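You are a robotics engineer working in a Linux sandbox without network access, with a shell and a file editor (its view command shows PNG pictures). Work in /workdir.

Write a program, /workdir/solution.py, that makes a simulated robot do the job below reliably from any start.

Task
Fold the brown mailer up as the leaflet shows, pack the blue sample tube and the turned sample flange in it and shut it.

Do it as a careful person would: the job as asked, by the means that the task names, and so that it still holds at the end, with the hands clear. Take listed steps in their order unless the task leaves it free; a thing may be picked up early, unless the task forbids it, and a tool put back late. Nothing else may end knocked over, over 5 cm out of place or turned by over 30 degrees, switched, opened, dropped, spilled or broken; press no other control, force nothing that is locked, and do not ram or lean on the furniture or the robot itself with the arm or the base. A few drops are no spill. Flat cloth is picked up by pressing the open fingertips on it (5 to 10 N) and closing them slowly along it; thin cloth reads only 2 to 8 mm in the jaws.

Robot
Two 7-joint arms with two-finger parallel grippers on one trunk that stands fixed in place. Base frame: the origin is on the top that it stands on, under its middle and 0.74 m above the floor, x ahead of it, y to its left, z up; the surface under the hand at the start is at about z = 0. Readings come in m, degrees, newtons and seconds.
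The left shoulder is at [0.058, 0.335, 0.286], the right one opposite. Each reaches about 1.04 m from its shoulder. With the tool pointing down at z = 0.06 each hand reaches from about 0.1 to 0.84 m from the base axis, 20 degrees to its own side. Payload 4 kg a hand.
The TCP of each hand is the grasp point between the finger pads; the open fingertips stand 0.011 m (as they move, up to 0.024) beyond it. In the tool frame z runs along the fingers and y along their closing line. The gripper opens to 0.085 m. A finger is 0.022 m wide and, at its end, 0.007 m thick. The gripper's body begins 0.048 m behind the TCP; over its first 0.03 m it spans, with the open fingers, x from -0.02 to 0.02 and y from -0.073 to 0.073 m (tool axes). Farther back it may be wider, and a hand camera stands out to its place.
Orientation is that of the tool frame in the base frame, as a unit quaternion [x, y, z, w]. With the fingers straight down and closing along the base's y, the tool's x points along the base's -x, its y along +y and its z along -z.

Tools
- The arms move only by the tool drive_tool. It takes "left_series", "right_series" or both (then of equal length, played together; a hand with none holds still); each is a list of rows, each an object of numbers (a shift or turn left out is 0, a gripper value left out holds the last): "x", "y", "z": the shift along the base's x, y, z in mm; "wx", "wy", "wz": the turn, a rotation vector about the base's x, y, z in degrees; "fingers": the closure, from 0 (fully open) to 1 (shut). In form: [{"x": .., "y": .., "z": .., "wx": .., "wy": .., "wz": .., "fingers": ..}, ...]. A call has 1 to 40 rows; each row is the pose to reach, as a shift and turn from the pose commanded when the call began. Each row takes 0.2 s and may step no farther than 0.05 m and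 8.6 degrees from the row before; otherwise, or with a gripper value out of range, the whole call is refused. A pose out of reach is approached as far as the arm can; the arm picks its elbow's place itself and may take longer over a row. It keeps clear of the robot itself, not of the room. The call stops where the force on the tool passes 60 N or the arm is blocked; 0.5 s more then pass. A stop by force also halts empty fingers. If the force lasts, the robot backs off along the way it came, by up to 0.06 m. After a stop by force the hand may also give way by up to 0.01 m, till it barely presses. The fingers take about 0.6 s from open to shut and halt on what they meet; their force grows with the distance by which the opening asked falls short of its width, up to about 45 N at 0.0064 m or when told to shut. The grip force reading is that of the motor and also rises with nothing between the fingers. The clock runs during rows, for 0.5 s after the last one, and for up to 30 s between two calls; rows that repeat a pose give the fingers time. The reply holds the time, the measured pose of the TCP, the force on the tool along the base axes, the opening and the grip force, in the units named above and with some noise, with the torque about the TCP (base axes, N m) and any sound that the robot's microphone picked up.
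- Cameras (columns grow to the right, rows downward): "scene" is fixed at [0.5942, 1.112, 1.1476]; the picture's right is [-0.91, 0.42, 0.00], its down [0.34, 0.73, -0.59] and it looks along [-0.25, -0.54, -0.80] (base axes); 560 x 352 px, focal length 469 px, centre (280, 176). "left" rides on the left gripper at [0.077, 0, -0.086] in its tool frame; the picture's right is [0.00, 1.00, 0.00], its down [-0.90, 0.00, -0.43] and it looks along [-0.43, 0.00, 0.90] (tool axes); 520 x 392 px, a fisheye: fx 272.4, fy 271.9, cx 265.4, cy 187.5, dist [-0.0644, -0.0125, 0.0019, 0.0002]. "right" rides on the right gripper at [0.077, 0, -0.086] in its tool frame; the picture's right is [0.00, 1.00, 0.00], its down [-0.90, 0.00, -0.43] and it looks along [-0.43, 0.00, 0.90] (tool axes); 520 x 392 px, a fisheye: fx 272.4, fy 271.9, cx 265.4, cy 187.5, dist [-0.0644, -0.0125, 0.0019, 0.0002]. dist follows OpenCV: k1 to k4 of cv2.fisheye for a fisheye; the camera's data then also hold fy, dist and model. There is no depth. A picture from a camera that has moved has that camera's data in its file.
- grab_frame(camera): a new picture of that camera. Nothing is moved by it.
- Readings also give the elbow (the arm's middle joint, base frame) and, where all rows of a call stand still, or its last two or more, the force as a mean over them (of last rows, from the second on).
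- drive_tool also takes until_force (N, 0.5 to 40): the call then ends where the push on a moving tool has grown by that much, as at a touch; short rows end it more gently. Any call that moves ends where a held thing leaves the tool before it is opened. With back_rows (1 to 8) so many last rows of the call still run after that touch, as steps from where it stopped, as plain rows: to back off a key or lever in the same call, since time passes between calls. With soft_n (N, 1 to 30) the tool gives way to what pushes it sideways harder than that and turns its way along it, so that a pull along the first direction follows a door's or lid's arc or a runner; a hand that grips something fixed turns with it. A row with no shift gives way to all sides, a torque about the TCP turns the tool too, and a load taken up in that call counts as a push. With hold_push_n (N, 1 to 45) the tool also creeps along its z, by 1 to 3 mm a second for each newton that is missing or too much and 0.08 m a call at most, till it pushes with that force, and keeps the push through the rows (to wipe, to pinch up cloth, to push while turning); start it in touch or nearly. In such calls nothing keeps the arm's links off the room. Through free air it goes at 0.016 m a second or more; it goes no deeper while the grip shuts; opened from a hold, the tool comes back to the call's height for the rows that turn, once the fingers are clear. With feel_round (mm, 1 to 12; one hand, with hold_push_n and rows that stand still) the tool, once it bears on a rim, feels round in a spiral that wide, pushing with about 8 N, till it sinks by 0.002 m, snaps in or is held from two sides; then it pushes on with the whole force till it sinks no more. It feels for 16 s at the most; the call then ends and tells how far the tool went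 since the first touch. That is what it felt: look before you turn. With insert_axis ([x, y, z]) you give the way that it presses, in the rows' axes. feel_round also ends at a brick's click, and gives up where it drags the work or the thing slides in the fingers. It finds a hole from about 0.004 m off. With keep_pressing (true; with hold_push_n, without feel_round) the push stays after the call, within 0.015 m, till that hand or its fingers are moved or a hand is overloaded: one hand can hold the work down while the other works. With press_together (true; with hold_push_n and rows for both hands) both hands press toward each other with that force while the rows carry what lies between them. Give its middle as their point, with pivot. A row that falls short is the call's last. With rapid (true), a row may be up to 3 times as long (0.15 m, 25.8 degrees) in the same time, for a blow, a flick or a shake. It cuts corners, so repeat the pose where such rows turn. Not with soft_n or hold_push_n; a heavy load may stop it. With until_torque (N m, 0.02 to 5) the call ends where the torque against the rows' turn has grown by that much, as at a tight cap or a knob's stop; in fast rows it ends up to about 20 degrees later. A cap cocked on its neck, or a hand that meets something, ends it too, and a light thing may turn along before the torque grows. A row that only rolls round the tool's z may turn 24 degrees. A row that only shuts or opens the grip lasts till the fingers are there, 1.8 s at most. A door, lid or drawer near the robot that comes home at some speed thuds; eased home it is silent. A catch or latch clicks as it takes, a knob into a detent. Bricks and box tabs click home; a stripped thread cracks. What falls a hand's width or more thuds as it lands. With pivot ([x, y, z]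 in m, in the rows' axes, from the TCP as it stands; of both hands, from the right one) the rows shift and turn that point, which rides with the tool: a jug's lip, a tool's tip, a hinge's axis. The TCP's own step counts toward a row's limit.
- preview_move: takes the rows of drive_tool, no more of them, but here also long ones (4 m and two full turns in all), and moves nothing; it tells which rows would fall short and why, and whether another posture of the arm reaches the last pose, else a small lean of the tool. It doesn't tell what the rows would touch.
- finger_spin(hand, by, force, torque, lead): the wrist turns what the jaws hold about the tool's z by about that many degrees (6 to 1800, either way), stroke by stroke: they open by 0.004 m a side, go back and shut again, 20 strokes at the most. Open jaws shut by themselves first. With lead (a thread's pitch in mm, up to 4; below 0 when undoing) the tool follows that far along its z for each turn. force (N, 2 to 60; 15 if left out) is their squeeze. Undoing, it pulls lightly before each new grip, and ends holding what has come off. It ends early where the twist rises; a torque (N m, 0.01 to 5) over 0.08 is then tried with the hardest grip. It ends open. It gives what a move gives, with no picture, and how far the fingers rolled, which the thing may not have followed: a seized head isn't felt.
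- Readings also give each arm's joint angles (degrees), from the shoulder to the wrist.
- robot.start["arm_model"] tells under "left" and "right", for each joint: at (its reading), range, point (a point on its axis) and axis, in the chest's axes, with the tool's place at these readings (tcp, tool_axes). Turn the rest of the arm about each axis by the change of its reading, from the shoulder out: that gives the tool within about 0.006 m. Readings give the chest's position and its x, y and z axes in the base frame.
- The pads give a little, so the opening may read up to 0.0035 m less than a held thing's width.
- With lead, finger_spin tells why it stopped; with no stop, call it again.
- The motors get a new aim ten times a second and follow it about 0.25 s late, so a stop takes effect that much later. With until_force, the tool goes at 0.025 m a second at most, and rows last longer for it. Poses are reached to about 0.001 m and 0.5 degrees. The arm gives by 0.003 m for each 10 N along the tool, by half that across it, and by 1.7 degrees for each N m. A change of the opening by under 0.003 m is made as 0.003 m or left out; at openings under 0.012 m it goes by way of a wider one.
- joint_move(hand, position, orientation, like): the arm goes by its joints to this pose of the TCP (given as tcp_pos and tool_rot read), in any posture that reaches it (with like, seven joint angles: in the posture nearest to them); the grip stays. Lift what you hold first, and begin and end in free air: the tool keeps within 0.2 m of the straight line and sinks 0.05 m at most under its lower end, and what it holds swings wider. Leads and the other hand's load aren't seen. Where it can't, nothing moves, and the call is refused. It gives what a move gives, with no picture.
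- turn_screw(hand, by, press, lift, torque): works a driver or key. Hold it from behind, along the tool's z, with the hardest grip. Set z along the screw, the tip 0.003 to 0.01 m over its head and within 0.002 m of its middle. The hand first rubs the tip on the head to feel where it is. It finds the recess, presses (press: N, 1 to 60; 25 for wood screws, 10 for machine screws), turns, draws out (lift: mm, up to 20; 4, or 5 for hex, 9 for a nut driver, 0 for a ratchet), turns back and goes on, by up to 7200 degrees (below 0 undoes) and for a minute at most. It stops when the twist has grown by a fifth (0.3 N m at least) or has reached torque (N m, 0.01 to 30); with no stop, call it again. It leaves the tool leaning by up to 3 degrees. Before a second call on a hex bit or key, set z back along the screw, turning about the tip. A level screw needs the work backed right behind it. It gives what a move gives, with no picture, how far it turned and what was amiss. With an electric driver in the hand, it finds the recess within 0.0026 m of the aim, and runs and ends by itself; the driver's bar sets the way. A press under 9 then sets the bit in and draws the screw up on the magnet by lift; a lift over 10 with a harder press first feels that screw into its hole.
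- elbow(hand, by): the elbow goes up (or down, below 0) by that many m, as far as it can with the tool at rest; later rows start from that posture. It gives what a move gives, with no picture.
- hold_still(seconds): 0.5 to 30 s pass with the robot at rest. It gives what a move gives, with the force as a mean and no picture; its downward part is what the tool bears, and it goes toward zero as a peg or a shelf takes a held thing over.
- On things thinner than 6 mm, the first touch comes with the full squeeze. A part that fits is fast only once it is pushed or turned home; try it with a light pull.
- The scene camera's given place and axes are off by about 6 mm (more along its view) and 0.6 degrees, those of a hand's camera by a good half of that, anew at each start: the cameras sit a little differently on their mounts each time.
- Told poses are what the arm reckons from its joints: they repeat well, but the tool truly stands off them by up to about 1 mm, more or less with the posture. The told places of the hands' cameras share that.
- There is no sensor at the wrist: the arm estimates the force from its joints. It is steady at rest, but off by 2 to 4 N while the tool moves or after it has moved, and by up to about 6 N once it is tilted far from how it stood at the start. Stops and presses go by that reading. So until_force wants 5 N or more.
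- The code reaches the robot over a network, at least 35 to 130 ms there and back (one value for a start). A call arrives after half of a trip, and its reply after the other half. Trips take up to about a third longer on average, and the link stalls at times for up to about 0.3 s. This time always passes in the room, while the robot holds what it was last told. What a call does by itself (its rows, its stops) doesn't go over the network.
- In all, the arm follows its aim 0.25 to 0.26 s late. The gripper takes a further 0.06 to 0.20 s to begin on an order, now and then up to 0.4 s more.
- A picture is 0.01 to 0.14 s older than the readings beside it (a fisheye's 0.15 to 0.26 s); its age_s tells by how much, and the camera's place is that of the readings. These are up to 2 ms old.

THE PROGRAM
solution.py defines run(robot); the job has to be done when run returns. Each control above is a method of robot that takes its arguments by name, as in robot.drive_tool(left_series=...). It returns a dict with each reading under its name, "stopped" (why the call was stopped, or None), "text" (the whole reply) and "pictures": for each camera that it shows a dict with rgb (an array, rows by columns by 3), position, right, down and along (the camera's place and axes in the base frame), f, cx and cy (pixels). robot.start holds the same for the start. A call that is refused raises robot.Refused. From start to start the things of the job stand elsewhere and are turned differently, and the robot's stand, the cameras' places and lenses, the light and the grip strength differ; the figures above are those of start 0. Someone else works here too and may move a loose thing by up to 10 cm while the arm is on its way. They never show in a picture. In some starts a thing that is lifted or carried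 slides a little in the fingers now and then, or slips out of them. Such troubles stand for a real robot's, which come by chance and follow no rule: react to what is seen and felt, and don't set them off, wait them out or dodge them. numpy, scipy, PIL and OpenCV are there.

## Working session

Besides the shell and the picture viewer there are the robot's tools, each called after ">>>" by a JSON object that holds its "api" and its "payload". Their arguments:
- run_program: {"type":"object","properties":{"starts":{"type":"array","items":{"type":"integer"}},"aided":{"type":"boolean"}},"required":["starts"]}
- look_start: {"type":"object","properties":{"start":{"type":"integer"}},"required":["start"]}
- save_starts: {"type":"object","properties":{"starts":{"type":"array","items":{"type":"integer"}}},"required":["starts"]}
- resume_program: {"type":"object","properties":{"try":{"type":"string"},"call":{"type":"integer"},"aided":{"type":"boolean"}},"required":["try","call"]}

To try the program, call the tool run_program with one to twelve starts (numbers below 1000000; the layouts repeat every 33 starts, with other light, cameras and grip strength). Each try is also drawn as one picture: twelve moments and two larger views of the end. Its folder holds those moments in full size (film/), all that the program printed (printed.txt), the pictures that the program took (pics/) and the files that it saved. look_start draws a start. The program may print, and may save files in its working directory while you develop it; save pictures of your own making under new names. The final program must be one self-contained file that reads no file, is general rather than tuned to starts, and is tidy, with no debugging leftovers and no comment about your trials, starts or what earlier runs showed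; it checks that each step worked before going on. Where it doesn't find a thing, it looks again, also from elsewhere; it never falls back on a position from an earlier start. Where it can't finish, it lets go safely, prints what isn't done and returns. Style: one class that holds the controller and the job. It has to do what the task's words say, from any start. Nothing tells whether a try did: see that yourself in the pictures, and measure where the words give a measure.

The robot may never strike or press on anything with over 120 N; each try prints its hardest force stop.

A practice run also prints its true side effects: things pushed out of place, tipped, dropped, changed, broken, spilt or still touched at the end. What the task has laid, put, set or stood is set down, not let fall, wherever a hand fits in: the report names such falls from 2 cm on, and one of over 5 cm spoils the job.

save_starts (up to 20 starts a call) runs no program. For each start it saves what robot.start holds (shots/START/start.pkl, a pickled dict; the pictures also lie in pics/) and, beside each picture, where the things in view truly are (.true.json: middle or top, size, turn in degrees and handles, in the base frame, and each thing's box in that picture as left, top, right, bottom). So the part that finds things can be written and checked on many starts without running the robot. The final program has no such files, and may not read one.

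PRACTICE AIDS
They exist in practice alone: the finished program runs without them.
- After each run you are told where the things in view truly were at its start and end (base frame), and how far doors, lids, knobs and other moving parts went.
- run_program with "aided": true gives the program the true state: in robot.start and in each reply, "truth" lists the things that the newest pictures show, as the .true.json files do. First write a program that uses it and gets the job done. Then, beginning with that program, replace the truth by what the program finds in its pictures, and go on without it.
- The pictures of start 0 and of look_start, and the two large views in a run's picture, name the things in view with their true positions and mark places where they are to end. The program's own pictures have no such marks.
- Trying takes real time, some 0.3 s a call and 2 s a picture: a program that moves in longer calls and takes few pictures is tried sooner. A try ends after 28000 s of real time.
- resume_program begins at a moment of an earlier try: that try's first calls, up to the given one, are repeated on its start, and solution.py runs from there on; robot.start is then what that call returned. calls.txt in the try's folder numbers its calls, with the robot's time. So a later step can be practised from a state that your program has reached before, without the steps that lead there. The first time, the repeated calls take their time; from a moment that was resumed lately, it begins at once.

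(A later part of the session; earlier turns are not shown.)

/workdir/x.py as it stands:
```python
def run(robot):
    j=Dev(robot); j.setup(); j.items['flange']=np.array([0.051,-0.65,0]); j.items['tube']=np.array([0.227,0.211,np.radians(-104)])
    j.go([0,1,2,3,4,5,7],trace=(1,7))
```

```bash
cd /workdir && wc -l src/*.py dev.py x.py && cat src/a_head.py
```

```text
  230 src/a_head.py
  331 src/b_arm.py
  112 src/c_fold.py
   80 src/d_do.py
  363 src/e_plan.py
  118 src/f_items.py
   89 dev.py
    3 x.py
 1326 total
"""Fold a roll-end mailer from its flat blank, pack a tube and a flange in it and shut it.

World lengths are in metres. Everything about the mailer is in millimetres in its own frame:
the origin is on the table under the middle of its floor, x runs along the front wall and
y points to the lid. Angles are in degrees unless they are joint angles.
"""
import re
from collections import namedtuple
from functools import cache

import cv2
import numpy as np
from scipy import ndimage, optimize, sparse
from scipy.sparse.csgraph import dijkstra
from scipy.spatial import cKDTree
from scipy.spatial.transform import Rotation

HANDS = ("left", "right")
OTHER = {"left": "right", "right": "left"}
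UP = np.array([0.0, 0.0, 1.0])
OPEN = 85.0  # widest gap of the fingers, mm
CARD = 3.0  # thickness of the card, mm
ITEM_SIZES = {"tube": (0.045, 0.013), "flange": (0.0, 0.027)}  # half length of the core, and radius round it
ITEM_WIDTHS = {"tube": 19.0, "flange": 52.0}  # mm
GRID, GRID_STEP = (25, 45, 36), 0.03  # mailer poses that the planner weighs: depth, length, turn
REGRIP = 25.0  # cost of one more grip or push, in seconds
ITEM_COST = 50.0  # cost of putting a thing aside
FOLDED = {"front": 90, "back": 90, "lid": 90, "tuck": 90, **{
    name + mark: 90 for name in ("front ear", "back ear", "outer", "top", "inner", "wing") for mark in "+-"}}

# A fingertip pose in the mailer's frame. pace is in mm per row, then is what follows on arrival.
Key = namedtuple("Key", "tip rot gap pace then give", defaults=(0.0, 20.0, None, None))
# One two-handed fold: alternative lists of keys for the working hand, the mailer's shapes on the
# way, where the other hand may hold it and how hard.
Fold = namedtuple("Fold", "name strokes shapes holds force brace", defaults=((0, 0),))
# Over the grid of poses: a fold's slack and the slack for moving the mailer before it; the
# footprints of the fold and of the mailer before it.
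Stage = namedtuple("Stage", "slack free busy covered")
# A move of the flat blank: a hand, its key and the direction in which it pushes an edge (None if it
# rubs on top); the poses of the blank on the way, and those with which the key goes.
Push = namedtuple("Push", "hand key inward way track")
Policy = namedtuple("Policy", "here moved onward")


class Failed(Exception):
    """A step did not work."""


def mirrored(points):
    return [(-x, y) for x, y in reversed(points)]


def blank_panels():
    """name: (parent, point on the crease, crease axis, outline on the flat blank)."""
    notch = [(10 * np.cos(a), -121.5 + 10 * np.sin(a)) for a in np.linspace(np.pi, 0, 5)]
    tuck = [(86, 236.4), (86, 273), (84, 281), (80, 287), (74, 291), (66, 293)]
    panels = {
        "floor": (None, (0, 0), (1, 0), [(-103.2, -59), (103.2, -59), (103.2, 59), (-103.2, 59)]),
        "front": ("floor", (0, -59), (-1, 0),
                  [(-100, -59), (-100, -121.5)] + notch + [(100, -121.5), (100, -59)]),
        "back": ("floor", (0, 59), (1, 0), [(-100, 59), (100, 59), (100, 122), (-100, 122)]),
        "lid": ("back", (0, 122), (1, 0), [(-92, 122), (92, 122), (92, 236.4), (-92, 236.4)]),
        "tuck": ("lid", (0, 236.4), (1, 0), tuck + mirrored(tuck)),
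    }
    ear = [(100, 61), (150, 61), (152, 64), (152, 103), (127, 117), (100, 119)]
    inner = [(173.1, -55.5), (235, -53), (235, 53), (173.1, 55.5)]
    wing = [(92, 123), (100, 124.5), (110, 129), (120, 137), (130, 149), (143, 170), (143, 210), (92, 229)]
    for side, mark in ((1, "+"), (-1, "-")):
        for name, parent, crease, outline in (
                ("front ear", "front", 100, [(x, -y) for x, y in reversed(ear)]),
                ("back ear", "back", 100, ear),
                ("outer", "floor", 103.2, [(103.2, -59), (166.3, -59), (166.3, 59), (103.2, 59)]),
                ("top", "outer" + mark, 166.3, [(166.3, -56), (173.1, -56), (173.1, 56), (166.3, 56)]),
                ("inner", "top" + mark, 173.1, inner),
                ("wing", "lid", 92, wing)):
            panels[name + mark] = (parent, (side * crease, 0), (0, -side),
                                   outline if side > 0 else mirrored(outline))
    return {name: (parent, np.array([*point, CARD / 2]), np.array([*axis, 0.0]), np.array(outline, float))
            for name, (parent, point, axis, outline) in panels.items()}


PANELS = blank_panels()


def unit(vector):
    vector = np.asarray(vector, float)
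    return vector / np.linalg.norm(vector, axis=-1, keepdims=True)


def turn(axis, degrees):
    return Rotation.from_rotvec(np.asarray(axis, float) * np.radians(degrees)).as_matrix()


def spin(angle, first=0, second=1):
    """Rotation matrices that turn one coordinate axis toward another by angles in radians."""
    angle = np.asarray(angle, float)
    rot = np.zeros(angle.shape + (3, 3)) + np.eye(3)
    rot[..., first, first] = rot[..., second, second] = np.cos(angle)
    rot[..., second, first] = np.sin(angle)
    rot[..., first, second] = -np.sin(angle)
    return rot


def wrap(angle):
    return (angle + np.pi) % (2 * np.pi) - np.pi


def heading(degrees):
    return np.array([np.cos(np.radians(degrees)), np.sin(np.radians(degrees))])


def attitude(camera, lean=(0, 0)):
    """Tool axes with the fingers down, the camera to one side and the wrist leaning toward x and y."""
    along = -unit([*np.tan(np.radians(lean)), 1.0])
    side = np.array([*camera, 0.0])
    side = unit(side - along * (side @ along))
    return np.column_stack([side, np.cross(along, side), along])


def tip_reach(gap):
    """How far the fingertips stand beyond the TCP at a gap, both in mm."""
    return np.sqrt(57.5 ** 2 - (np.asarray(gap) / 2 - 5.7) ** 2) - 33.0


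def panel_frames(shape):
    """Rotation and shift that take each panel from the flat blank to a shape (crease angles by name)."""
    frames = {None: (np.eye(3), np.zeros(3))}
    for name, (parent, point, axis, _) in PANELS.items():
        rot, shift = frames[parent]
        bend = turn(axis, shape.get(name, 0.0))
        frames[name] = (rot @ bend, shift + rot @ (point - bend @ point))
    return frames


def rim_points(outline, spacing):
    """Evenly spaced points round an outline, and its outward normals there."""
    points, normals = [], []
    for start, end in zip(outline, np.roll(outline, -1, axis=0)):
        count = max(1, round(np.linalg.norm(end - start) / spacing))
        points.append(start + np.outer((np.arange(count) + 0.5) / count, end - start))
        normals.append(np.tile(unit([end[1] - start[1], start[0] - end[0]]), (count, 1)))
    return np.vstack(points), np.vstack(normals)


@cache
def panel_points(name, spacing, filled):
    """Points on the rim of a panel of the flat blank and, if filled, all over it."""
    outline = PANELS[name][3]
    flat = np.vstack([outline, rim_points(outline, spacing)[0]])
    if filled:
        low, high = outline.min(0), outline.max(0)
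        grid = np.mgrid[low[0]:high[0]:spacing, low[1]:high[1]:spacing].reshape(2, -1).T
        contour = outline.astype(np.float32)
        flat = np.vstack([flat] + [p for p in grid if cv2.pointPolygonTest(contour, tuple(p), False) > 0])
    return np.column_stack([flat, np.full(len(flat), CARD / 2)])


def card_points(shape, spacing, filled=True):
    """Points on the mailer in a shape, in its own frame, in metres."""
    frames = panel_frames(shape)
    cloud = np.vstack([panel_points(name, spacing, filled) @ frames[name][0].T + frames[name][1] for name in PANELS])
    return cloud[np.unique(np.round(cloud / (0.6 * spacing)), axis=0, return_index=True)[1]] / 1000


def hand_balls(gap):
    """Spheres that cover a hand: centres in the tool frame and radii, in metres."""
    tip = float(tip_reach(gap))
    balls = [(0, side * y, z, r) for side in (1, -1) for y, z, r in (
        (gap / 2 + 4, tip - 10, 11), (gap / 2 + 7, tip - 29, 14), (gap / 2 + 14, tip - 49, 19),
        (42 + gap / 8, -62, 21))]
    balls += [(0, 0, -80, 36), (0, 0, -115, 42), (0, 0, -160, 44), (0, 0, -210, 45), (0, 0, -260, 46),
              (0, 0, -309, 56), (76, 0, -102, 27), (52, 24, -176, 28), (52, -24, -176, 28)]
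    balls = np.array(balls) / 1000
    return balls[:, :3], balls[:, 3]


def placed(pose, points):
    """Points of a thing's own frame in the world, for one pose (x, y, yaw) or many."""
    pose = np.asarray(pose, float)
    return points @ np.swapaxes(spin(pose[..., 2]), -1, -2) + (pose * [1, 1, 0])[..., None, :]


def local(pose, points):
    """World points in the frame of a thing at a pose (x, y, yaw)."""
    return (points - np.array([pose[0], pose[1], 0.0])) @ spin(pose[2])


def tool_pose(pose, key):
    """TCP position and tool axes in the world for a key, with the mailer at one pose or many."""
    tcp = (np.asarray(key.tip, float) - key.rot[:, 2] * tip_reach(key.gap)) / 1000
    return placed(pose, tcp[None])[..., 0, :], spin(np.asarray(pose)[..., 2]) @ key.rot


def ball_gap(first, first_radii, second, second_radii):
    """Least distance between two sets of spheres."""
    square = ((first ** 2).sum(-1)[..., :, None] + (second ** 2).sum(-1)[..., None, :]
              - 2 * first @ np.swapaxes(second, -1, -2))
    return (np.sqrt(np.maximum(square, 0)) - first_radii[:, None] - second_radii).min((-1, -2))




def composed(pose, step):
    """Poses after steps that are given in the frames of those poses."""
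    cos, sin = np.cos(pose[..., 2]), np.sin(pose[..., 2])
    return pose + np.stack([cos * step[..., 0] - sin * step[..., 1], sin * step[..., 0] + cos * step[..., 1],
                            step[..., 2] + 0 * cos], axis=-1)


def between(first, second, spacing=0.012):
    """Poses of the mailer on the straight way from one pose to another."""
    step = np.r_[second[:2] - first[:2], wrap(second[2] - first[2])]
    return first + np.outer(np.linspace(0, 1, 2 + int(np.linalg.norm(step * [1, 1, 0.25]) / spacing)), step)


def key_balls(key):
    """The spheres of a hand at a key, in the mailer's frame."""
    position, rot = tool_pose(np.zeros(3), key)
    centres, radii = hand_balls(key.gap)
    return position + centres @ rot.T, radii


def raised(key, height):
    """The key lifted so that the lowest corner of the fingertips is at a height over it."""
    return key._replace(tip=np.asarray(key.tip) + (height + 11 * abs(key.rot[2, 0])) * UP)


def withdrawn(key, distance):
    """The key drawn back along the fingers."""
    return key._replace(tip=np.asarray(key.tip) - distance * key.rot[:, 2], pace=20.0, then=None)
```

```bash
cd /workdir && cat src/c_fold.py src/d_do.py
```

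```text
    # ---- The folds

    @staticmethod
    def against(point, normal, rot, length=0.0):
        """Where the shut fingertips stand when they just touch a plane through a point from the normal's side."""
        depth = 11 * abs(normal @ rot[:, 0]) + 8 * abs(normal @ rot[:, 1]) + length * max(normal @ rot[:, 2], 0)
        return point + normal * depth

    @staticmethod
    def beside(point, outward, rot):
        """Where the shut fingertips stand when their end touches a point from a side."""
        return point + rot[:, :2] @ ([11, 8] * np.clip(4 * np.asarray(outward) @ rot[:, :2], -1, 1))

    def over_bend(self, sign, x, rot):
        """Keys that push the front (-1) or back (+1) wall over by its outer face, and let it come back."""
        keys = []
        for angle, then in ((90, None), (115, None), (135, None), (156, "dwell"), (110, None)):
            cos, sin = heading(angle)
            along, normal = np.array([0, sign * cos, sin]), np.array([0, sign * sin, -cos])
            touch = np.array([x, sign * 59, CARD / 2]) + 48 * along + CARD / 2 * normal
            keys.append(Key(self.beside(touch, (0, sign, 0), rot), rot, 0, 10, then))
        return keys

    def rub(self, outward, camera, give, way):
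        """Keys that set the shut fingertips down outside an edge and then lead their inner side along
        a way of (point, lean, pace)."""
        outward = np.array([*outward, 0.0])
        rots = [attitude(camera, lean * outward[:2]) for _, lean, _ in way]
        keys = [Key(self.beside(np.array(point, float), outward, rot), rot, 0, pace)
                for (point, _, pace), rot in zip(way, rots)]
        down = keys[0]._replace(tip=keys[0].tip + 20 * outward, pace=10, then="touch")
        return [withdrawn(down, 30), down, keys[0]._replace(then="feel", give=give * outward)] + keys[1:]

    def front_fold(self, shape):
        """Rub the front wall's edge up with a fingertip, then bend the wall past upright till it sets."""
        strokes = []
        for camera in ((0, -1), (1, 0), (-1, 0), (0, 1)):
            for x in (30, -30):
                keys = self.rub((0, -1), camera, 10, [
                    ((x, -59 - 62.5 * heading(angle)[0] + press, 62.5 * heading(angle)[1]), lean, 4) for
                    angle, lean, press in ((0, 0, 10), (10, 0, 10), (20, 0, 10), (30, 4, 9), (40, 10, 8), (48, 15, 6))])
                rot = keys[-1].rot
                strokes.append(keys + self.over_bend(-1, x, rot) + [Key((x, -100, 50), rot), Key((x, -110, 90), rot)])
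        return Fold("front wall", strokes, [shape] + [{**shape, "front": a} for a in (50, 90, 120, 145, 86)],
                    self.holds([(0, 15), (-25, 15), (25, 15), (0, 35)], 44), 40, (0, -6))

    def back_fold(self, shape):
        """Rub the lid's far edge up till it stays up a little, plough under it to the back wall and bend
        that past upright."""
        strokes = []
        for x in (0, 40, -40):
            keys = self.rub((0, 1), (0, 1), 5, [((x, y, z), lean, pace) for y, z, lean, pace in (
                (288, 0, 0, 4), (287, 12, 0, 6), (283, 35, 4, 6), (272, 60, 10, 6), (255, 66, 10, 6),
                (305, 62, 10, 20), (308, 6, 10, 20), (284, 6, 12, 8), (273, 36, 22, 8), (258, 72, 30, 8),
                (235, 113, 30, 10), (200, 150, 30, 12), (150, 178, 30, 14), (95, 187, 30, 14),
                (52, 191, 30, 14), (150, 178, 30, 25), (245, 135, 30, 25), (235, 60, 30, 25), (200, 14, 30, 20),
                (130, 25, 30, 12), (90, 36, 30, 10), (76, 45, 28, 10))])
            rot = keys[-1].rot
            strokes.append(keys + self.over_bend(1, x, rot) + [Key((x, 110, 50), rot), Key((x, 170, 60), rot)])
        return Fold("back wall", strokes, [shape] + [{**shape, "back": back, "lid": lid, "tuck": 13}
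                                                     for back, lid in ((30, 18), (80, 15), (82, -16))],
                    [Key((x, -28, CARD), attitude((0, -1), (0, -15)), 44, then="press") for x in (0, 35, -35)], 25, (0, 2))

    def ear_fold(self, shape, side, sign):
        """Swing an ear of the front (-1) or back (+1) wall round, past square, till it sets."""
        wall = "back" if sign > 0 else "front"
        name = f"{wall} ear{'+' if side > 0 else '-'}"
        cos, sin = heading(shape[wall])
        along, inward = np.array([0, sign * cos, sin]), np.array([0, -sign * sin, cos])
        outward = np.array([side, 0.0, 0.0])
        rot = attitude((side, 0), (side * 15, -20) if sign > 0 else (side * 8, 0))
        root = np.array([side * 100, sign * 59, CARD / 2]) + 26 * along

        def key(angle, radius=40, off=0.0, pace=10):
            cos, sin = heading(angle)
            normal = sin * outward - cos * inward
            touch = root + radius * (cos * outward + sin * inward) + (CARD / 2 + off) * normal
            return Key(self.against(touch, normal, rot, 22), rot, 0, pace)

        keys = [key(-10, 85, 6, 20), key(-10, 46, 8, 20)]
        keys.insert(0, keys[0]._replace(tip=keys[0].tip + 50 * UP))
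        keys += [key(30, 44), key(60), key(90), key(120), key(142)._replace(then="dwell"), key(105), key(62, 42)]
        keys.append(keys[-1]._replace(tip=keys[-1].tip + 60 * UP + 15 * outward, pace=20))
        return Fold(name, [keys], [{**shape, name: a} for a in (0, 90, 140, 80)],
                    self.holds([(-side * 35, -5), (-side * 55, -5)], 45), 12)

    def side_fold(self, shape, side):
        """Raise a side wall, roll its inner half over the ears and pinch the two till the tabs click."""
        mark = "+" if side > 0 else "-"

        rot = attitude((0, -1))

        def key(x, z, gap, pace, then=None):
            """x and z are those of the pad's end on the finger that is nearer to the middle."""
            return Key((side * (x + gap / 2), -2, z), rot, gap, pace, then)

        keys = self.rub((side, 0), (0, -1), 5, [((side * x, -2, z), lean, pace) for x, z, lean, pace in (
            (230, 0, 0, 4), (229, 12, 0, 5), (224, 30, 4, 6), (213, 46, 10, 6), (199, 54, 10, 6),
            (245, 50, 10, 20), (248, 4, 10, 20), (226, 5, 12, 8), (215, 24, 22, 6), (203, 48, 30, 6), (183, 74, 30, 8),
            (162, 90, 30, 8), (137, 103, 28, 8), (109, 108, 24, 8), (80, 104, 18, 8), (62, 87, 8, 8), (54, 68, 0, 6))])
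        keys += [key(60, 68, 76, 6), key(58, 50, 78, 6), key(60, 46, 46, 6), key(70, 36, 36, 5),
                 key(84, 30, 22, 5), key(100, 28, 0, 5, "pinch"), key(80, 28, 40, 20), key(80, 85, 40, 20)]
        shapes = [{**shape, "outer" + mark: o, "top" + mark: t, "inner" + mark: t}
                  for o, t in ((0, 0), (45, 15), (90, 20), (90, 45), (90, 70), (90, 90))]
        return Fold("side wall" + mark, [keys], shapes, self.holds([(-side * 45, -5), (-side * 62, -5)], 45), 20)

    @staticmethod
    def holds(places, gap):
        """Ways to press both fingertips on the mailer's floor, upright ones first."""
        return [Key((x, y, CARD), attitude(heading(camera), lean * heading(camera)), gap)
                for lean in (0, 15, -15, 28, -28) for x, y in places for camera in range(0, 360, 30)
                if abs(y) + (gap / 2 + 7) * abs(heading(camera)[0]) + 11 * abs(heading(camera)[1]) < 52]
    # ---- Doing a fold

    def press(self, hand, force):
        """Lower a hand that hovers just over the card till it presses with about a force."""
        start = self.force(hand)[2]
        self.move(hand, self.aim[hand][0] - (0.008 + force * 0.0003) * UP, pace=0.005)
        for _ in range(4):
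            missing = force - (self.force(hand)[2] - start)
            if abs(missing) < 2.5 + 0.1 * force:
                return
            self.move(hand, self.aim[hand][0] - min(missing * 0.00032, 0.005) * UP)
        raise Failed(f"the {hand} hand finds nothing to press on")

    def approach(self, hand, keys, poses=None, pose=None):
        """Bring a hand to the first of some keys, with the other hand out of the way of them all."""
        poses = self.pose[None] if poses is None else poses
        other = self.present_balls(OTHER[hand])
        if self.holder is None:
            for key in keys:
                if ball_gap(*self.reach(hand, *tool_pose(poses, key), key.gap)[2:], *other).min() < 0.04:
                    self.park(OTHER[hand])
                    break
        self.travel(hand, *tool_pose(self.pose if pose is None else pose, keys[0]), keys[0].gap)

    def take_hold(self, hand, key, force):
        """Press the fingertips on the card or, for a key that says so, pinch it between them."""
        if key.then == "grip":
            self.approach(hand, [withdrawn(key, 65), key])
            self.stroke(hand, [key])
        else:
            self.approach(hand, [raised(key, 70), key])
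            self.move(hand, tool_pose(self.pose, raised(key, 8))[0])
            self.press(hand, force)
        self.holder = hand

    def let_go(self, key):
        hand, self.holder = self.holder, None
        if key.then == "grip":
            self.stroke(hand, [key._replace(then="pause"), withdrawn(key, 65)])
        else:
            self.stroke(hand, [raised(key, 10)._replace(pace=10), raised(key, 80)._replace(pace=40)])

    def stroke(self, hand, keys):
        """Lead a hand through keys. After a touch, heights count from the table as it was felt."""
        way, lift = [], 0.0
        for index, key in enumerate(keys):
            position, rot = tool_pose(self.pose, key)
            way.append((position + (lift - 0.002 * (key.then == "touch")) * UP, rot, key.gap, key.pace / 1000))
            if key.then or index == len(keys) - 1:
                if not self.drive({hand: way}):
                    raise Failed(f"the {hand} hand was stopped in a fold")
                way = []
            if key.then == "touch":
                lift = self.measured(hand)[0][2] - position[2] - 0.0003
            elif key.then == "feel":
                self.feel_edge(hand, key, lift)
            elif key.then == "dwell":
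                self.call("hold_still", seconds=4.5)
            elif key.then == "grip":
                self.move(hand, tool_pose(self.pose, key._replace(gap=0))[0], gap=0, pace=0.005)

    def feel_edge(self, hand, key, lift):
        """Correct the mailer's pose till the arm gives as much as a key against an edge asks for."""
        outward = spin(self.pose[2]) @ unit(key.give)
        for _ in range(5):
            missing = np.linalg.norm(key.give) / 1000 - (self.measured(hand)[0] - self.aim[hand][0]) @ outward
            if -0.0012 < missing < 0.0002 * np.linalg.norm(key.give):
                return
            self.pose = self.pose - missing * outward
            self.move(hand, tool_pose(self.pose, key)[0] + lift * UP, pace=0.004)
        raise Failed(f"the {hand} hand does not find the edge of the card")

    def perform(self, fold, worker, keys, hold):
        self.take_hold(OTHER[worker], hold, fold.force)
        if any(fold.brace):
            self.move(self.holder, self.aim[self.holder][0] + spin(self.pose[2]) @ [*fold.brace, 0] / 1000)
        self.approach(worker, keys)
        self.stroke(worker, keys[1:])
        self.shape = fold.shapes[-1]
        self.let_go(hold)
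```

```bash
cd /workdir && cat src/b_arm.py
```

```text
class MailerJob:
    """The controller of the two arms and the job that they do."""

    def __init__(self, robot):
        self.robot = robot
        self.reading = robot.start
        self.random = np.random.default_rng(0)
        self.aim = {hand: self.measured(hand) for hand in HANDS}
        self.gap = {hand: OPEN for hand in HANDS}
        self.shoulder, self.links = {}, {}
        for hand in HANDS:
            model = robot.start["arm_model"][hand]
            points = np.array(model["point"] + [model["tcp"]]) + robot.start["chest position"]
            self.shoulder[hand] = np.array([points[0, 0], points[0, 1], points[1, 2]])
            self.links[hand] = np.linalg.norm(np.diff(points[1::2], axis=0), axis=1)
        self.table = None  # pose of the table top
        self.leaflet = None  # pose of the leaflet's stand
        self.clutter = []  # (x, y, radius) of small things that must stay as they are
        self.items = {}  # poses of the things to pack that still lie on the table
        self.pose = None  # pose of the mailer
        self.shape = {}  # its crease angles
        self.holder = None  # the hand that holds the mailer
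        self.load = None  # the hand that carries a thing, and the thing's spheres in its tool frame
        self.sounds = []
        self.hold_lists = {}

    # ---- Arm model: the elbow stays above the line from shoulder to wrist.

    def measured(self, hand):
        return (np.array(self.reading[hand + "_tcp_pos"], float),
                Rotation.from_quat(self.reading[hand + "_tool_rot"]).as_matrix())

    def joints(self, hand, position, rot):
        """Six joint angles that reach tool poses, and the slack left to reach and joint limits."""
        upper, fore, tool = self.links[hand]
        wrist = position - tool * rot[..., 2] - self.shoulder[hand]
        distance = np.linalg.norm(wrist, axis=-1)
        pan = np.arctan2(wrist[..., 1], wrist[..., 0])
        bend = np.arccos(np.clip((distance ** 2 - upper ** 2 - fore ** 2) / (2 * upper * fore), -1, 1))
        lift = (np.arccos(wrist[..., 2] / distance)
                - np.arctan2(fore * np.sin(bend), upper + fore * np.cos(bend)))
        rest = np.swapaxes(spin(pan) @ spin(lift + bend, 2, 0), -1, -2) @ (rot * [-1, -1, 1])
        angles = np.stack([pan, lift, bend, np.arctan2(rest[..., 1, 2], rest[..., 0, 2]),
                           np.arccos(np.clip(rest[..., 2, 2], -1, 1)),
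                           np.arctan2(rest[..., 2, 1], -rest[..., 2, 0])], axis=-1)
        return angles, np.minimum(self.joint_slack(hand, angles), np.minimum(distance - 0.25, 0.722 - distance))

    def joint_slack(self, hand, angles):
        """Distance from the joints' limits; the wrist also keeps in front of the mast and off the shoulder's axis."""
        least, most = (-100, 150) if hand == "left" else (-150, 100)
        low, high = np.radians([[least, -40, 10, -140, 14, -170], [most, 100, 146, 140, 113, 170]])
        radius = np.sin(np.cumsum(angles[..., 1:3], axis=-1)) @ self.links[hand][:2]
        return np.minimum((np.minimum(angles - low, high - angles) * [0.3, 0.3, 1.0, 0.3, 0.3, 0.2]).min(-1),
                          radius - 0.2)

    def forward(self, hand, angles):
        """TCP position, tool axes and elbow for six joint angles."""
        upper, fore, tool = self.links[hand]
        pan, lift, bend, twist, flex, roll = np.moveaxis(angles, -1, 0)
        elbow = self.shoulder[hand] + upper * (spin(pan) @ spin(lift, 2, 0))[..., 2]
        forearm = spin(pan) @ spin(lift + bend, 2, 0)
        rot = forearm @ spin(twist) @ spin(flex, 2, 0) @ spin(roll) * [-1, -1, 1]
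        return elbow + fore * forearm[..., 2] + tool * rot[..., 2], rot, elbow

    def arm_balls(self, hand, position, rot, elbow, gap):
        """Spheres that cover the hand, the forearm and the upper arm."""
        centres, radii = hand_balls(gap)
        wrist = position - self.links[hand][2] * rot[..., 2]
        limbs = [wrist + (elbow - wrist) * share for share in (0.25, 0.5, 0.75, 1.0)]
        limbs += [elbow + (self.shoulder[hand] - elbow) * share for share in (0.2, 0.4, 0.6)]
        return (np.concatenate([position[..., None, :] + centres @ np.swapaxes(rot, -1, -2),
                                np.stack(limbs, axis=-2)], axis=-2),
                np.r_[radii, 0.05, 0.05, 0.055, 0.07, 0.055, 0.055, 0.055])

    def present_balls(self, hand):
        return self.arm_balls(hand, *self.measured(hand), np.array(self.reading[hand + "_elbow"]), self.gap[hand])

    # ---- Room model

    def room_distance(self, points):
        """Distance of points from the leaflet, the window behind the table and small things."""
        along, depth, height = np.moveaxis(local(self.leaflet, points), -1, 0)
        profile = np.maximum(np.maximum(0.453 * height - 0.891 * (depth + 0.0965), height - 0.265),
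                             0.976 * (depth - 0.0965) + 0.216 * height)
        beyond = np.abs(along) - 0.21
        distance = (np.hypot(np.maximum(profile, 0), np.maximum(beyond, 0))
                    + np.minimum(np.maximum(profile, beyond), 0))
        distance = np.minimum(distance, 0.39 - local(self.table, points)[..., 0])
        for x, y, radius in self.clutter:
            distance = np.minimum(distance, self.post_distance(points, x, y, 0.075) - radius)
        return distance

    @staticmethod
    def post_distance(points, x, y, height):
        return np.sqrt((points[..., 0] - x) ** 2 + (points[..., 1] - y) ** 2
                       + np.maximum(points[..., 2] - height, 0) ** 2)

    def trunk_distance(self, points):
        """Distance of points from the camera mast and the columns of the arms."""
        distance = np.minimum(self.post_distance(points, -0.015, 0, 1.0) - 0.04,
                              self.post_distance(points, 0.015, 0, 0.08) - 0.07)
        for x, y, z in self.shoulder.values():
            distance = np.minimum(distance, self.post_distance(points, x, y, z) - 0.06)
        return distance

    def item_distance(self, points, items=None):
        """Distance of points from the things to pack."""
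        distance = np.ones(points.shape[:-1])
        for name, pose in (self.items if items is None else items).items():
            half, radius = ITEM_SIZES[name]
            x, y, z = np.moveaxis(local(pose, points), -1, 0)
            distance = np.minimum(distance, np.sqrt(np.maximum(np.abs(x) - half, 0) ** 2 + y ** 2
                                                    + np.maximum(z - 0.01, 0) ** 2) - radius)
        return distance

    def table_margin(self, points):
        """How far points lie inside the table's edges."""
        return ([0.4, 0.7] - np.abs(local(self.table, points)[..., :2])).min(-1)

    def arm_clearance(self, balls, radii):
        """Clearance of an arm's spheres from the room and the trunk."""
        return np.minimum((self.room_distance(balls) - radii).min(-1),
                          (self.trunk_distance(balls[..., :-3, :]) - radii[:-3]).min(-1))

    def reach(self, hand, position, rot, gap):
        """Joint angles, slack and spheres of an arm at tool poses."""
        angles, slack = self.joints(hand, position, rot)
        balls, radii = self.arm_balls(hand, position, rot, self.forward(hand, angles)[2], gap)
        return angles, np.minimum(slack, self.arm_clearance(balls, radii) - 0.01), balls, radii

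    # ---- Motion

    def call(self, control, **arguments):
        try:
            self.reading = getattr(self.robot, control)(**arguments)
        except self.robot.Refused as refusal:
            raise Failed(f"the robot refused a move ({refusal})") from refusal
        self.sounds += [line for line in self.reading["text"].splitlines() if "click" in line.lower()]
        return self.reading

    def drive(self, ways, **options):
        """Lead hands through lists of (position, axes, gap, metres per row); False if stopped short."""
        rows = {hand: [] for hand in ways}
        last = {hand: (*self.aim[hand], self.gap[hand]) for hand in ways}
        for goals in zip(*ways.values()):
            turns = [Rotation.from_matrix(goal[1] @ last[hand][1].T).as_rotvec()
                     for hand, goal in zip(ways, goals)]
            count = max(max(np.linalg.norm(goal[0] - last[hand][0]) / goal[3], np.linalg.norm(rotvec) / 0.145,
                            abs(goal[2] - last[hand][2]) / (2000 * goal[3]))
                        for hand, goal, rotvec in zip(ways, goals, turns))
            count = max(1, int(np.ceil(count - 1e-6)))
            for hand, (position, rot, gap, _), rotvec in zip(ways, goals, turns):
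                start, start_rot, start_gap = last[hand]
                for share in np.arange(1, count + 1) / count:
                    rows[hand].append((start + (position - start) * share,
                                       Rotation.from_rotvec(rotvec * share).as_matrix() @ start_rot,
                                       start_gap + (gap - start_gap) * share))
                last[hand] = (position, rot, gap)
        while any(rows.values()):
            size = min(self.chunk_size(hand, rows[hand]) for hand in rows)
            stop = self.call("drive_tool", **options, **{
                hand + "_series": [self.row(hand, *goal) for goal in rows[hand][:size]] for hand in rows})["stopped"]
            for hand in rows:
                self.aim[hand], self.gap[hand] = rows[hand][:size][-1][:2], rows[hand][:size][-1][2]
                if stop:
                    self.aim[hand] = self.measured(hand)
            if stop and "left the tool" in stop and self.load is None:
                done = int(re.search(r"\d+", stop).group()) - 1
                return self.drive({hand: [(*goal, 0.049) for goal in rows[hand][done:]] for hand in rows}, **options)
            if stop:
                return False
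            rows = {hand: rows[hand][size:] for hand in rows}
        return True

    def chunk_size(self, hand, rows):
        """How many rows fit in one call; their turn from its start must stay short of a half turn."""
        for index, (_, rot, _) in enumerate(rows[:40]):
            if np.trace(rot @ self.aim[hand][1].T) < -0.9:
                return index
        return 40

    def row(self, hand, position, rot, gap):
        shift = (position - self.aim[hand][0]) * 1000
        rotvec = Rotation.from_matrix(rot @ self.aim[hand][1].T).as_rotvec(degrees=True)
        values = [*shift, *rotvec, np.clip(1 - gap / OPEN, 0, 1)]
        return dict(zip(("x", "y", "z", "wx", "wy", "wz", "fingers"), map(float, values)))

    def opening(self, hand):
        return self.reading[hand + "_opening"] * 1000

    def force(self, hand):
        return np.array(self.reading[hand + "_wrist_force"], float)

    def move(self, hand, position=None, rot=None, gap=None, pace=0.04, **options):
        goal = (self.aim[hand][0] if position is None else position, self.aim[hand][1] if rot is None else rot,
                self.gap[hand] if gap is None else gap, pace)
        return self.drive({hand: [goal]}, **options)

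    def settle(self, hand):
        """In free air: take up any difference between where the hand is and where it was sent."""
        position, rot = self.aim[hand]
        for _ in range(3):
            found, found_rot = self.measured(hand)
            if np.linalg.norm(found - position) < 0.002 and np.trace(found_rot @ rot.T) > 2.9995:
                return
            self.aim[hand] = (found, found_rot)
            self.move(hand, position, rot)
        self.aim[hand] = self.measured(hand)
        raise Failed(f"the {hand} hand does not get where it is sent")

    def straighten(self, hand):
        """In free air: bring an elbow that has swung sideways back over the line from shoulder to wrist."""
        angles = self.joints(hand, *self.aim[hand])[0]
        if np.linalg.norm(self.forward(hand, angles)[2] - self.reading[hand + "_elbow"]) > 0.04:
            self.call("elbow", hand=hand, by=0.3)
        if abs(self.reading[hand + "_joint angles"][2]) > 50 and self.aim[hand][0][2] > 0.2:
            pan, lift, bend, twist, flex, roll = np.degrees(angles)
            side = 1 if hand == "left" else -1
            self.call("joint_move", hand=hand, position=list(map(float, self.aim[hand][0])),
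                      orientation=list(map(float, Rotation.from_matrix(self.aim[hand][1]).as_quat())),
                      like=list(map(float, (-side * pan, lift, 0, bend, -side * twist, flex, side * roll))))

    def free_space(self, hand, gap):
        """A function that gives the clearance of an arm at joint angles from everything around it."""
        card = cKDTree(placed(self.pose, card_points(self.shape, 12))) if self.pose is not None else None
        other = self.present_balls(OTHER[hand])

        def clearance(angles):
            position, rot, elbow = self.forward(hand, angles)
            balls, radii = self.arm_balls(hand, position, rot, elbow, gap)
            if self.load is not None and self.load[0] == hand:
                balls = np.concatenate([position[:, None] + self.load[1] @ np.swapaxes(rot, -1, -2), balls], axis=1)
                radii = np.r_[self.load[2], radii]
            near = np.minimum(self.item_distance(balls), balls[..., 2])
            if card is not None:
                near = np.minimum(near, card.query(balls, distance_upper_bound=0.15)[0])
            return np.minimum.reduce([(near - radii).min(-1), self.arm_clearance(balls, radii) - 0.005,
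                                      ball_gap(balls, radii, *other) - 0.015,
                                      self.joint_slack(hand, angles) + 0.02])
        return clearance

    def route(self, hand, goal, clearance):
        """A list of joint angles that leads to a goal with room to spare, or None."""
        start = self.joints(hand, *self.aim[hand])[0]
        roll = np.radians(self.reading[hand + "_joint angles"][6]) * (1 if hand == "left" else -1)
        start[5] = roll + wrap(start[5] - roll)
        ends = np.array([start, goal])
        allowed = np.minimum(clearance(ends) - 0.002, 0.02)
        weight = np.array([0.6, 0.6, 0.5, 0.3, 0.35, 0.1])

        def passable(first, second):
            count = 2 + int(np.abs((second - first) * weight).sum() / 0.012)
            angles = np.linspace(first, second, count)
            away = np.abs((angles[:, None] - ends) * weight).sum(-1)
            return (clearance(angles) >= np.minimum((allowed + 0.1 * away).min(-1), 0.02)).all()

        def duration(path):
            return (np.abs(np.diff(path, axis=0)) * [1.3, 1.3, 1.3, 1, 1, 1]).max(-1).sum()

        def lifted(angles, height):
            position, rot, _ = self.forward(hand, angles)
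            return angles + wrap(self.joints(hand, position + height * UP, rot)[0] - angles)

        paths = [np.array([start, lifted(start, a), lifted(goal, b), goal])
                 for a in (0, 0.05, 0.12, 0.2, 0.3) for b in (0, 0.05, 0.12, 0.2, 0.3)]
        for path in sorted(paths, key=duration):
            if all(passable(a, b) for a, b in zip(path, path[1:])):
                return path
        trees = [([start], [0]), ([goal], [0])]
        for attempt in range(900):
            aim = start + (goal - start) * self.random.uniform() + self.random.normal(size=6) * [.7, .4, .4, .5, .5, .7]
            tips = {}
            for side in (attempt % 2, 1 - attempt % 2):
                nodes, parents = trees[side]
                distance = np.abs((np.array(nodes) - aim) * weight).sum(-1)
                parent = distance.argmin()
                if not tips:
                    aim = nodes[parent] + (aim - nodes[parent]) * min(1, 0.15 / distance[parent])
                if not passable(nodes[parent], aim):
                    break
                nodes.append(aim)
                parents.append(parent)
                tips[side] = [len(nodes) - 1]
                while tips[side][-1]:
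                    tips[side].append(parents[tips[side][-1]])
            if len(tips) == 2:
                nodes = [trees[0][0][i] for i in tips[0][::-1]] + [trees[1][0][i] for i in tips[1][1:]]
                path = [0]
                while path[-1] < len(nodes) - 1:
                    path.append(next(i for i in range(len(nodes) - 1, path[-1], -1)
                                     if i == path[-1] + 1 or passable(nodes[path[-1]], nodes[i])))
                return np.array(nodes)[path]
        return None

    def travel(self, hand, position, rot, gap=None, insist=True):
        """Bring a hand through free air to a pose, moving the other one aside if it is free and in the way."""
        gap = self.gap[hand] if gap is None else gap
        goal = self.joints(hand, position, rot)[0]
        path = self.route(hand, goal, self.free_space(hand, max(gap, self.gap[hand])))
        if path is None and insist and self.holder is None:
            self.park(OTHER[hand], insist=False)
            path = self.route(hand, goal, self.free_space(hand, max(gap, self.gap[hand])))
        if path is None:
            raise Failed(f"no free way for the {hand} hand")
        way, last = [], self.aim[hand]
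        angles = np.vstack([np.linspace(a, b, 2 + int(np.abs(b - a).max() / 0.01))[1:]
                            for a, b in zip(path, path[1:])])
        poses = list(zip(*self.forward(hand, angles)[:2]))
        for this, following in zip(poses, poses[1:]):
            if np.linalg.norm(following[0] - last[0]) > 0.045 or np.trace(following[1] @ last[1].T) < 2.98:
                way.append((*this, gap, 0.049))
                last = this
        way.append((position, rot, gap, 0.049))
        for part in np.array_split(np.arange(len(way)), 1 + len(way) // 22):
            if not self.drive({hand: way[part[0]:part[-1] + 1]}):
                raise Failed(f"the {hand} hand met something on its way")
            self.straighten(hand)
        self.settle(hand)

    def rest_pose(self, hand):
        """A pose high up on the hand's own side, clear of the work."""
        side = 1 if hand == "left" else -1
        position = self.shoulder[hand] * [1, 1, 0] + [*(0.36 * heading(55 * side)), 0.3]
        return position, attitude(heading(55 * side))

    def park(self, hand, insist=True):
        position, rot = self.rest_pose(hand)
        if np.linalg.norm(self.aim[hand][0] - position) > 0.01:
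            roll = np.clip(self.joints(hand, *self.aim[hand])[0][5], -2.0, 2.0)
            self.travel(hand, position, spin(-roll) @ rot, insist=insist)
```

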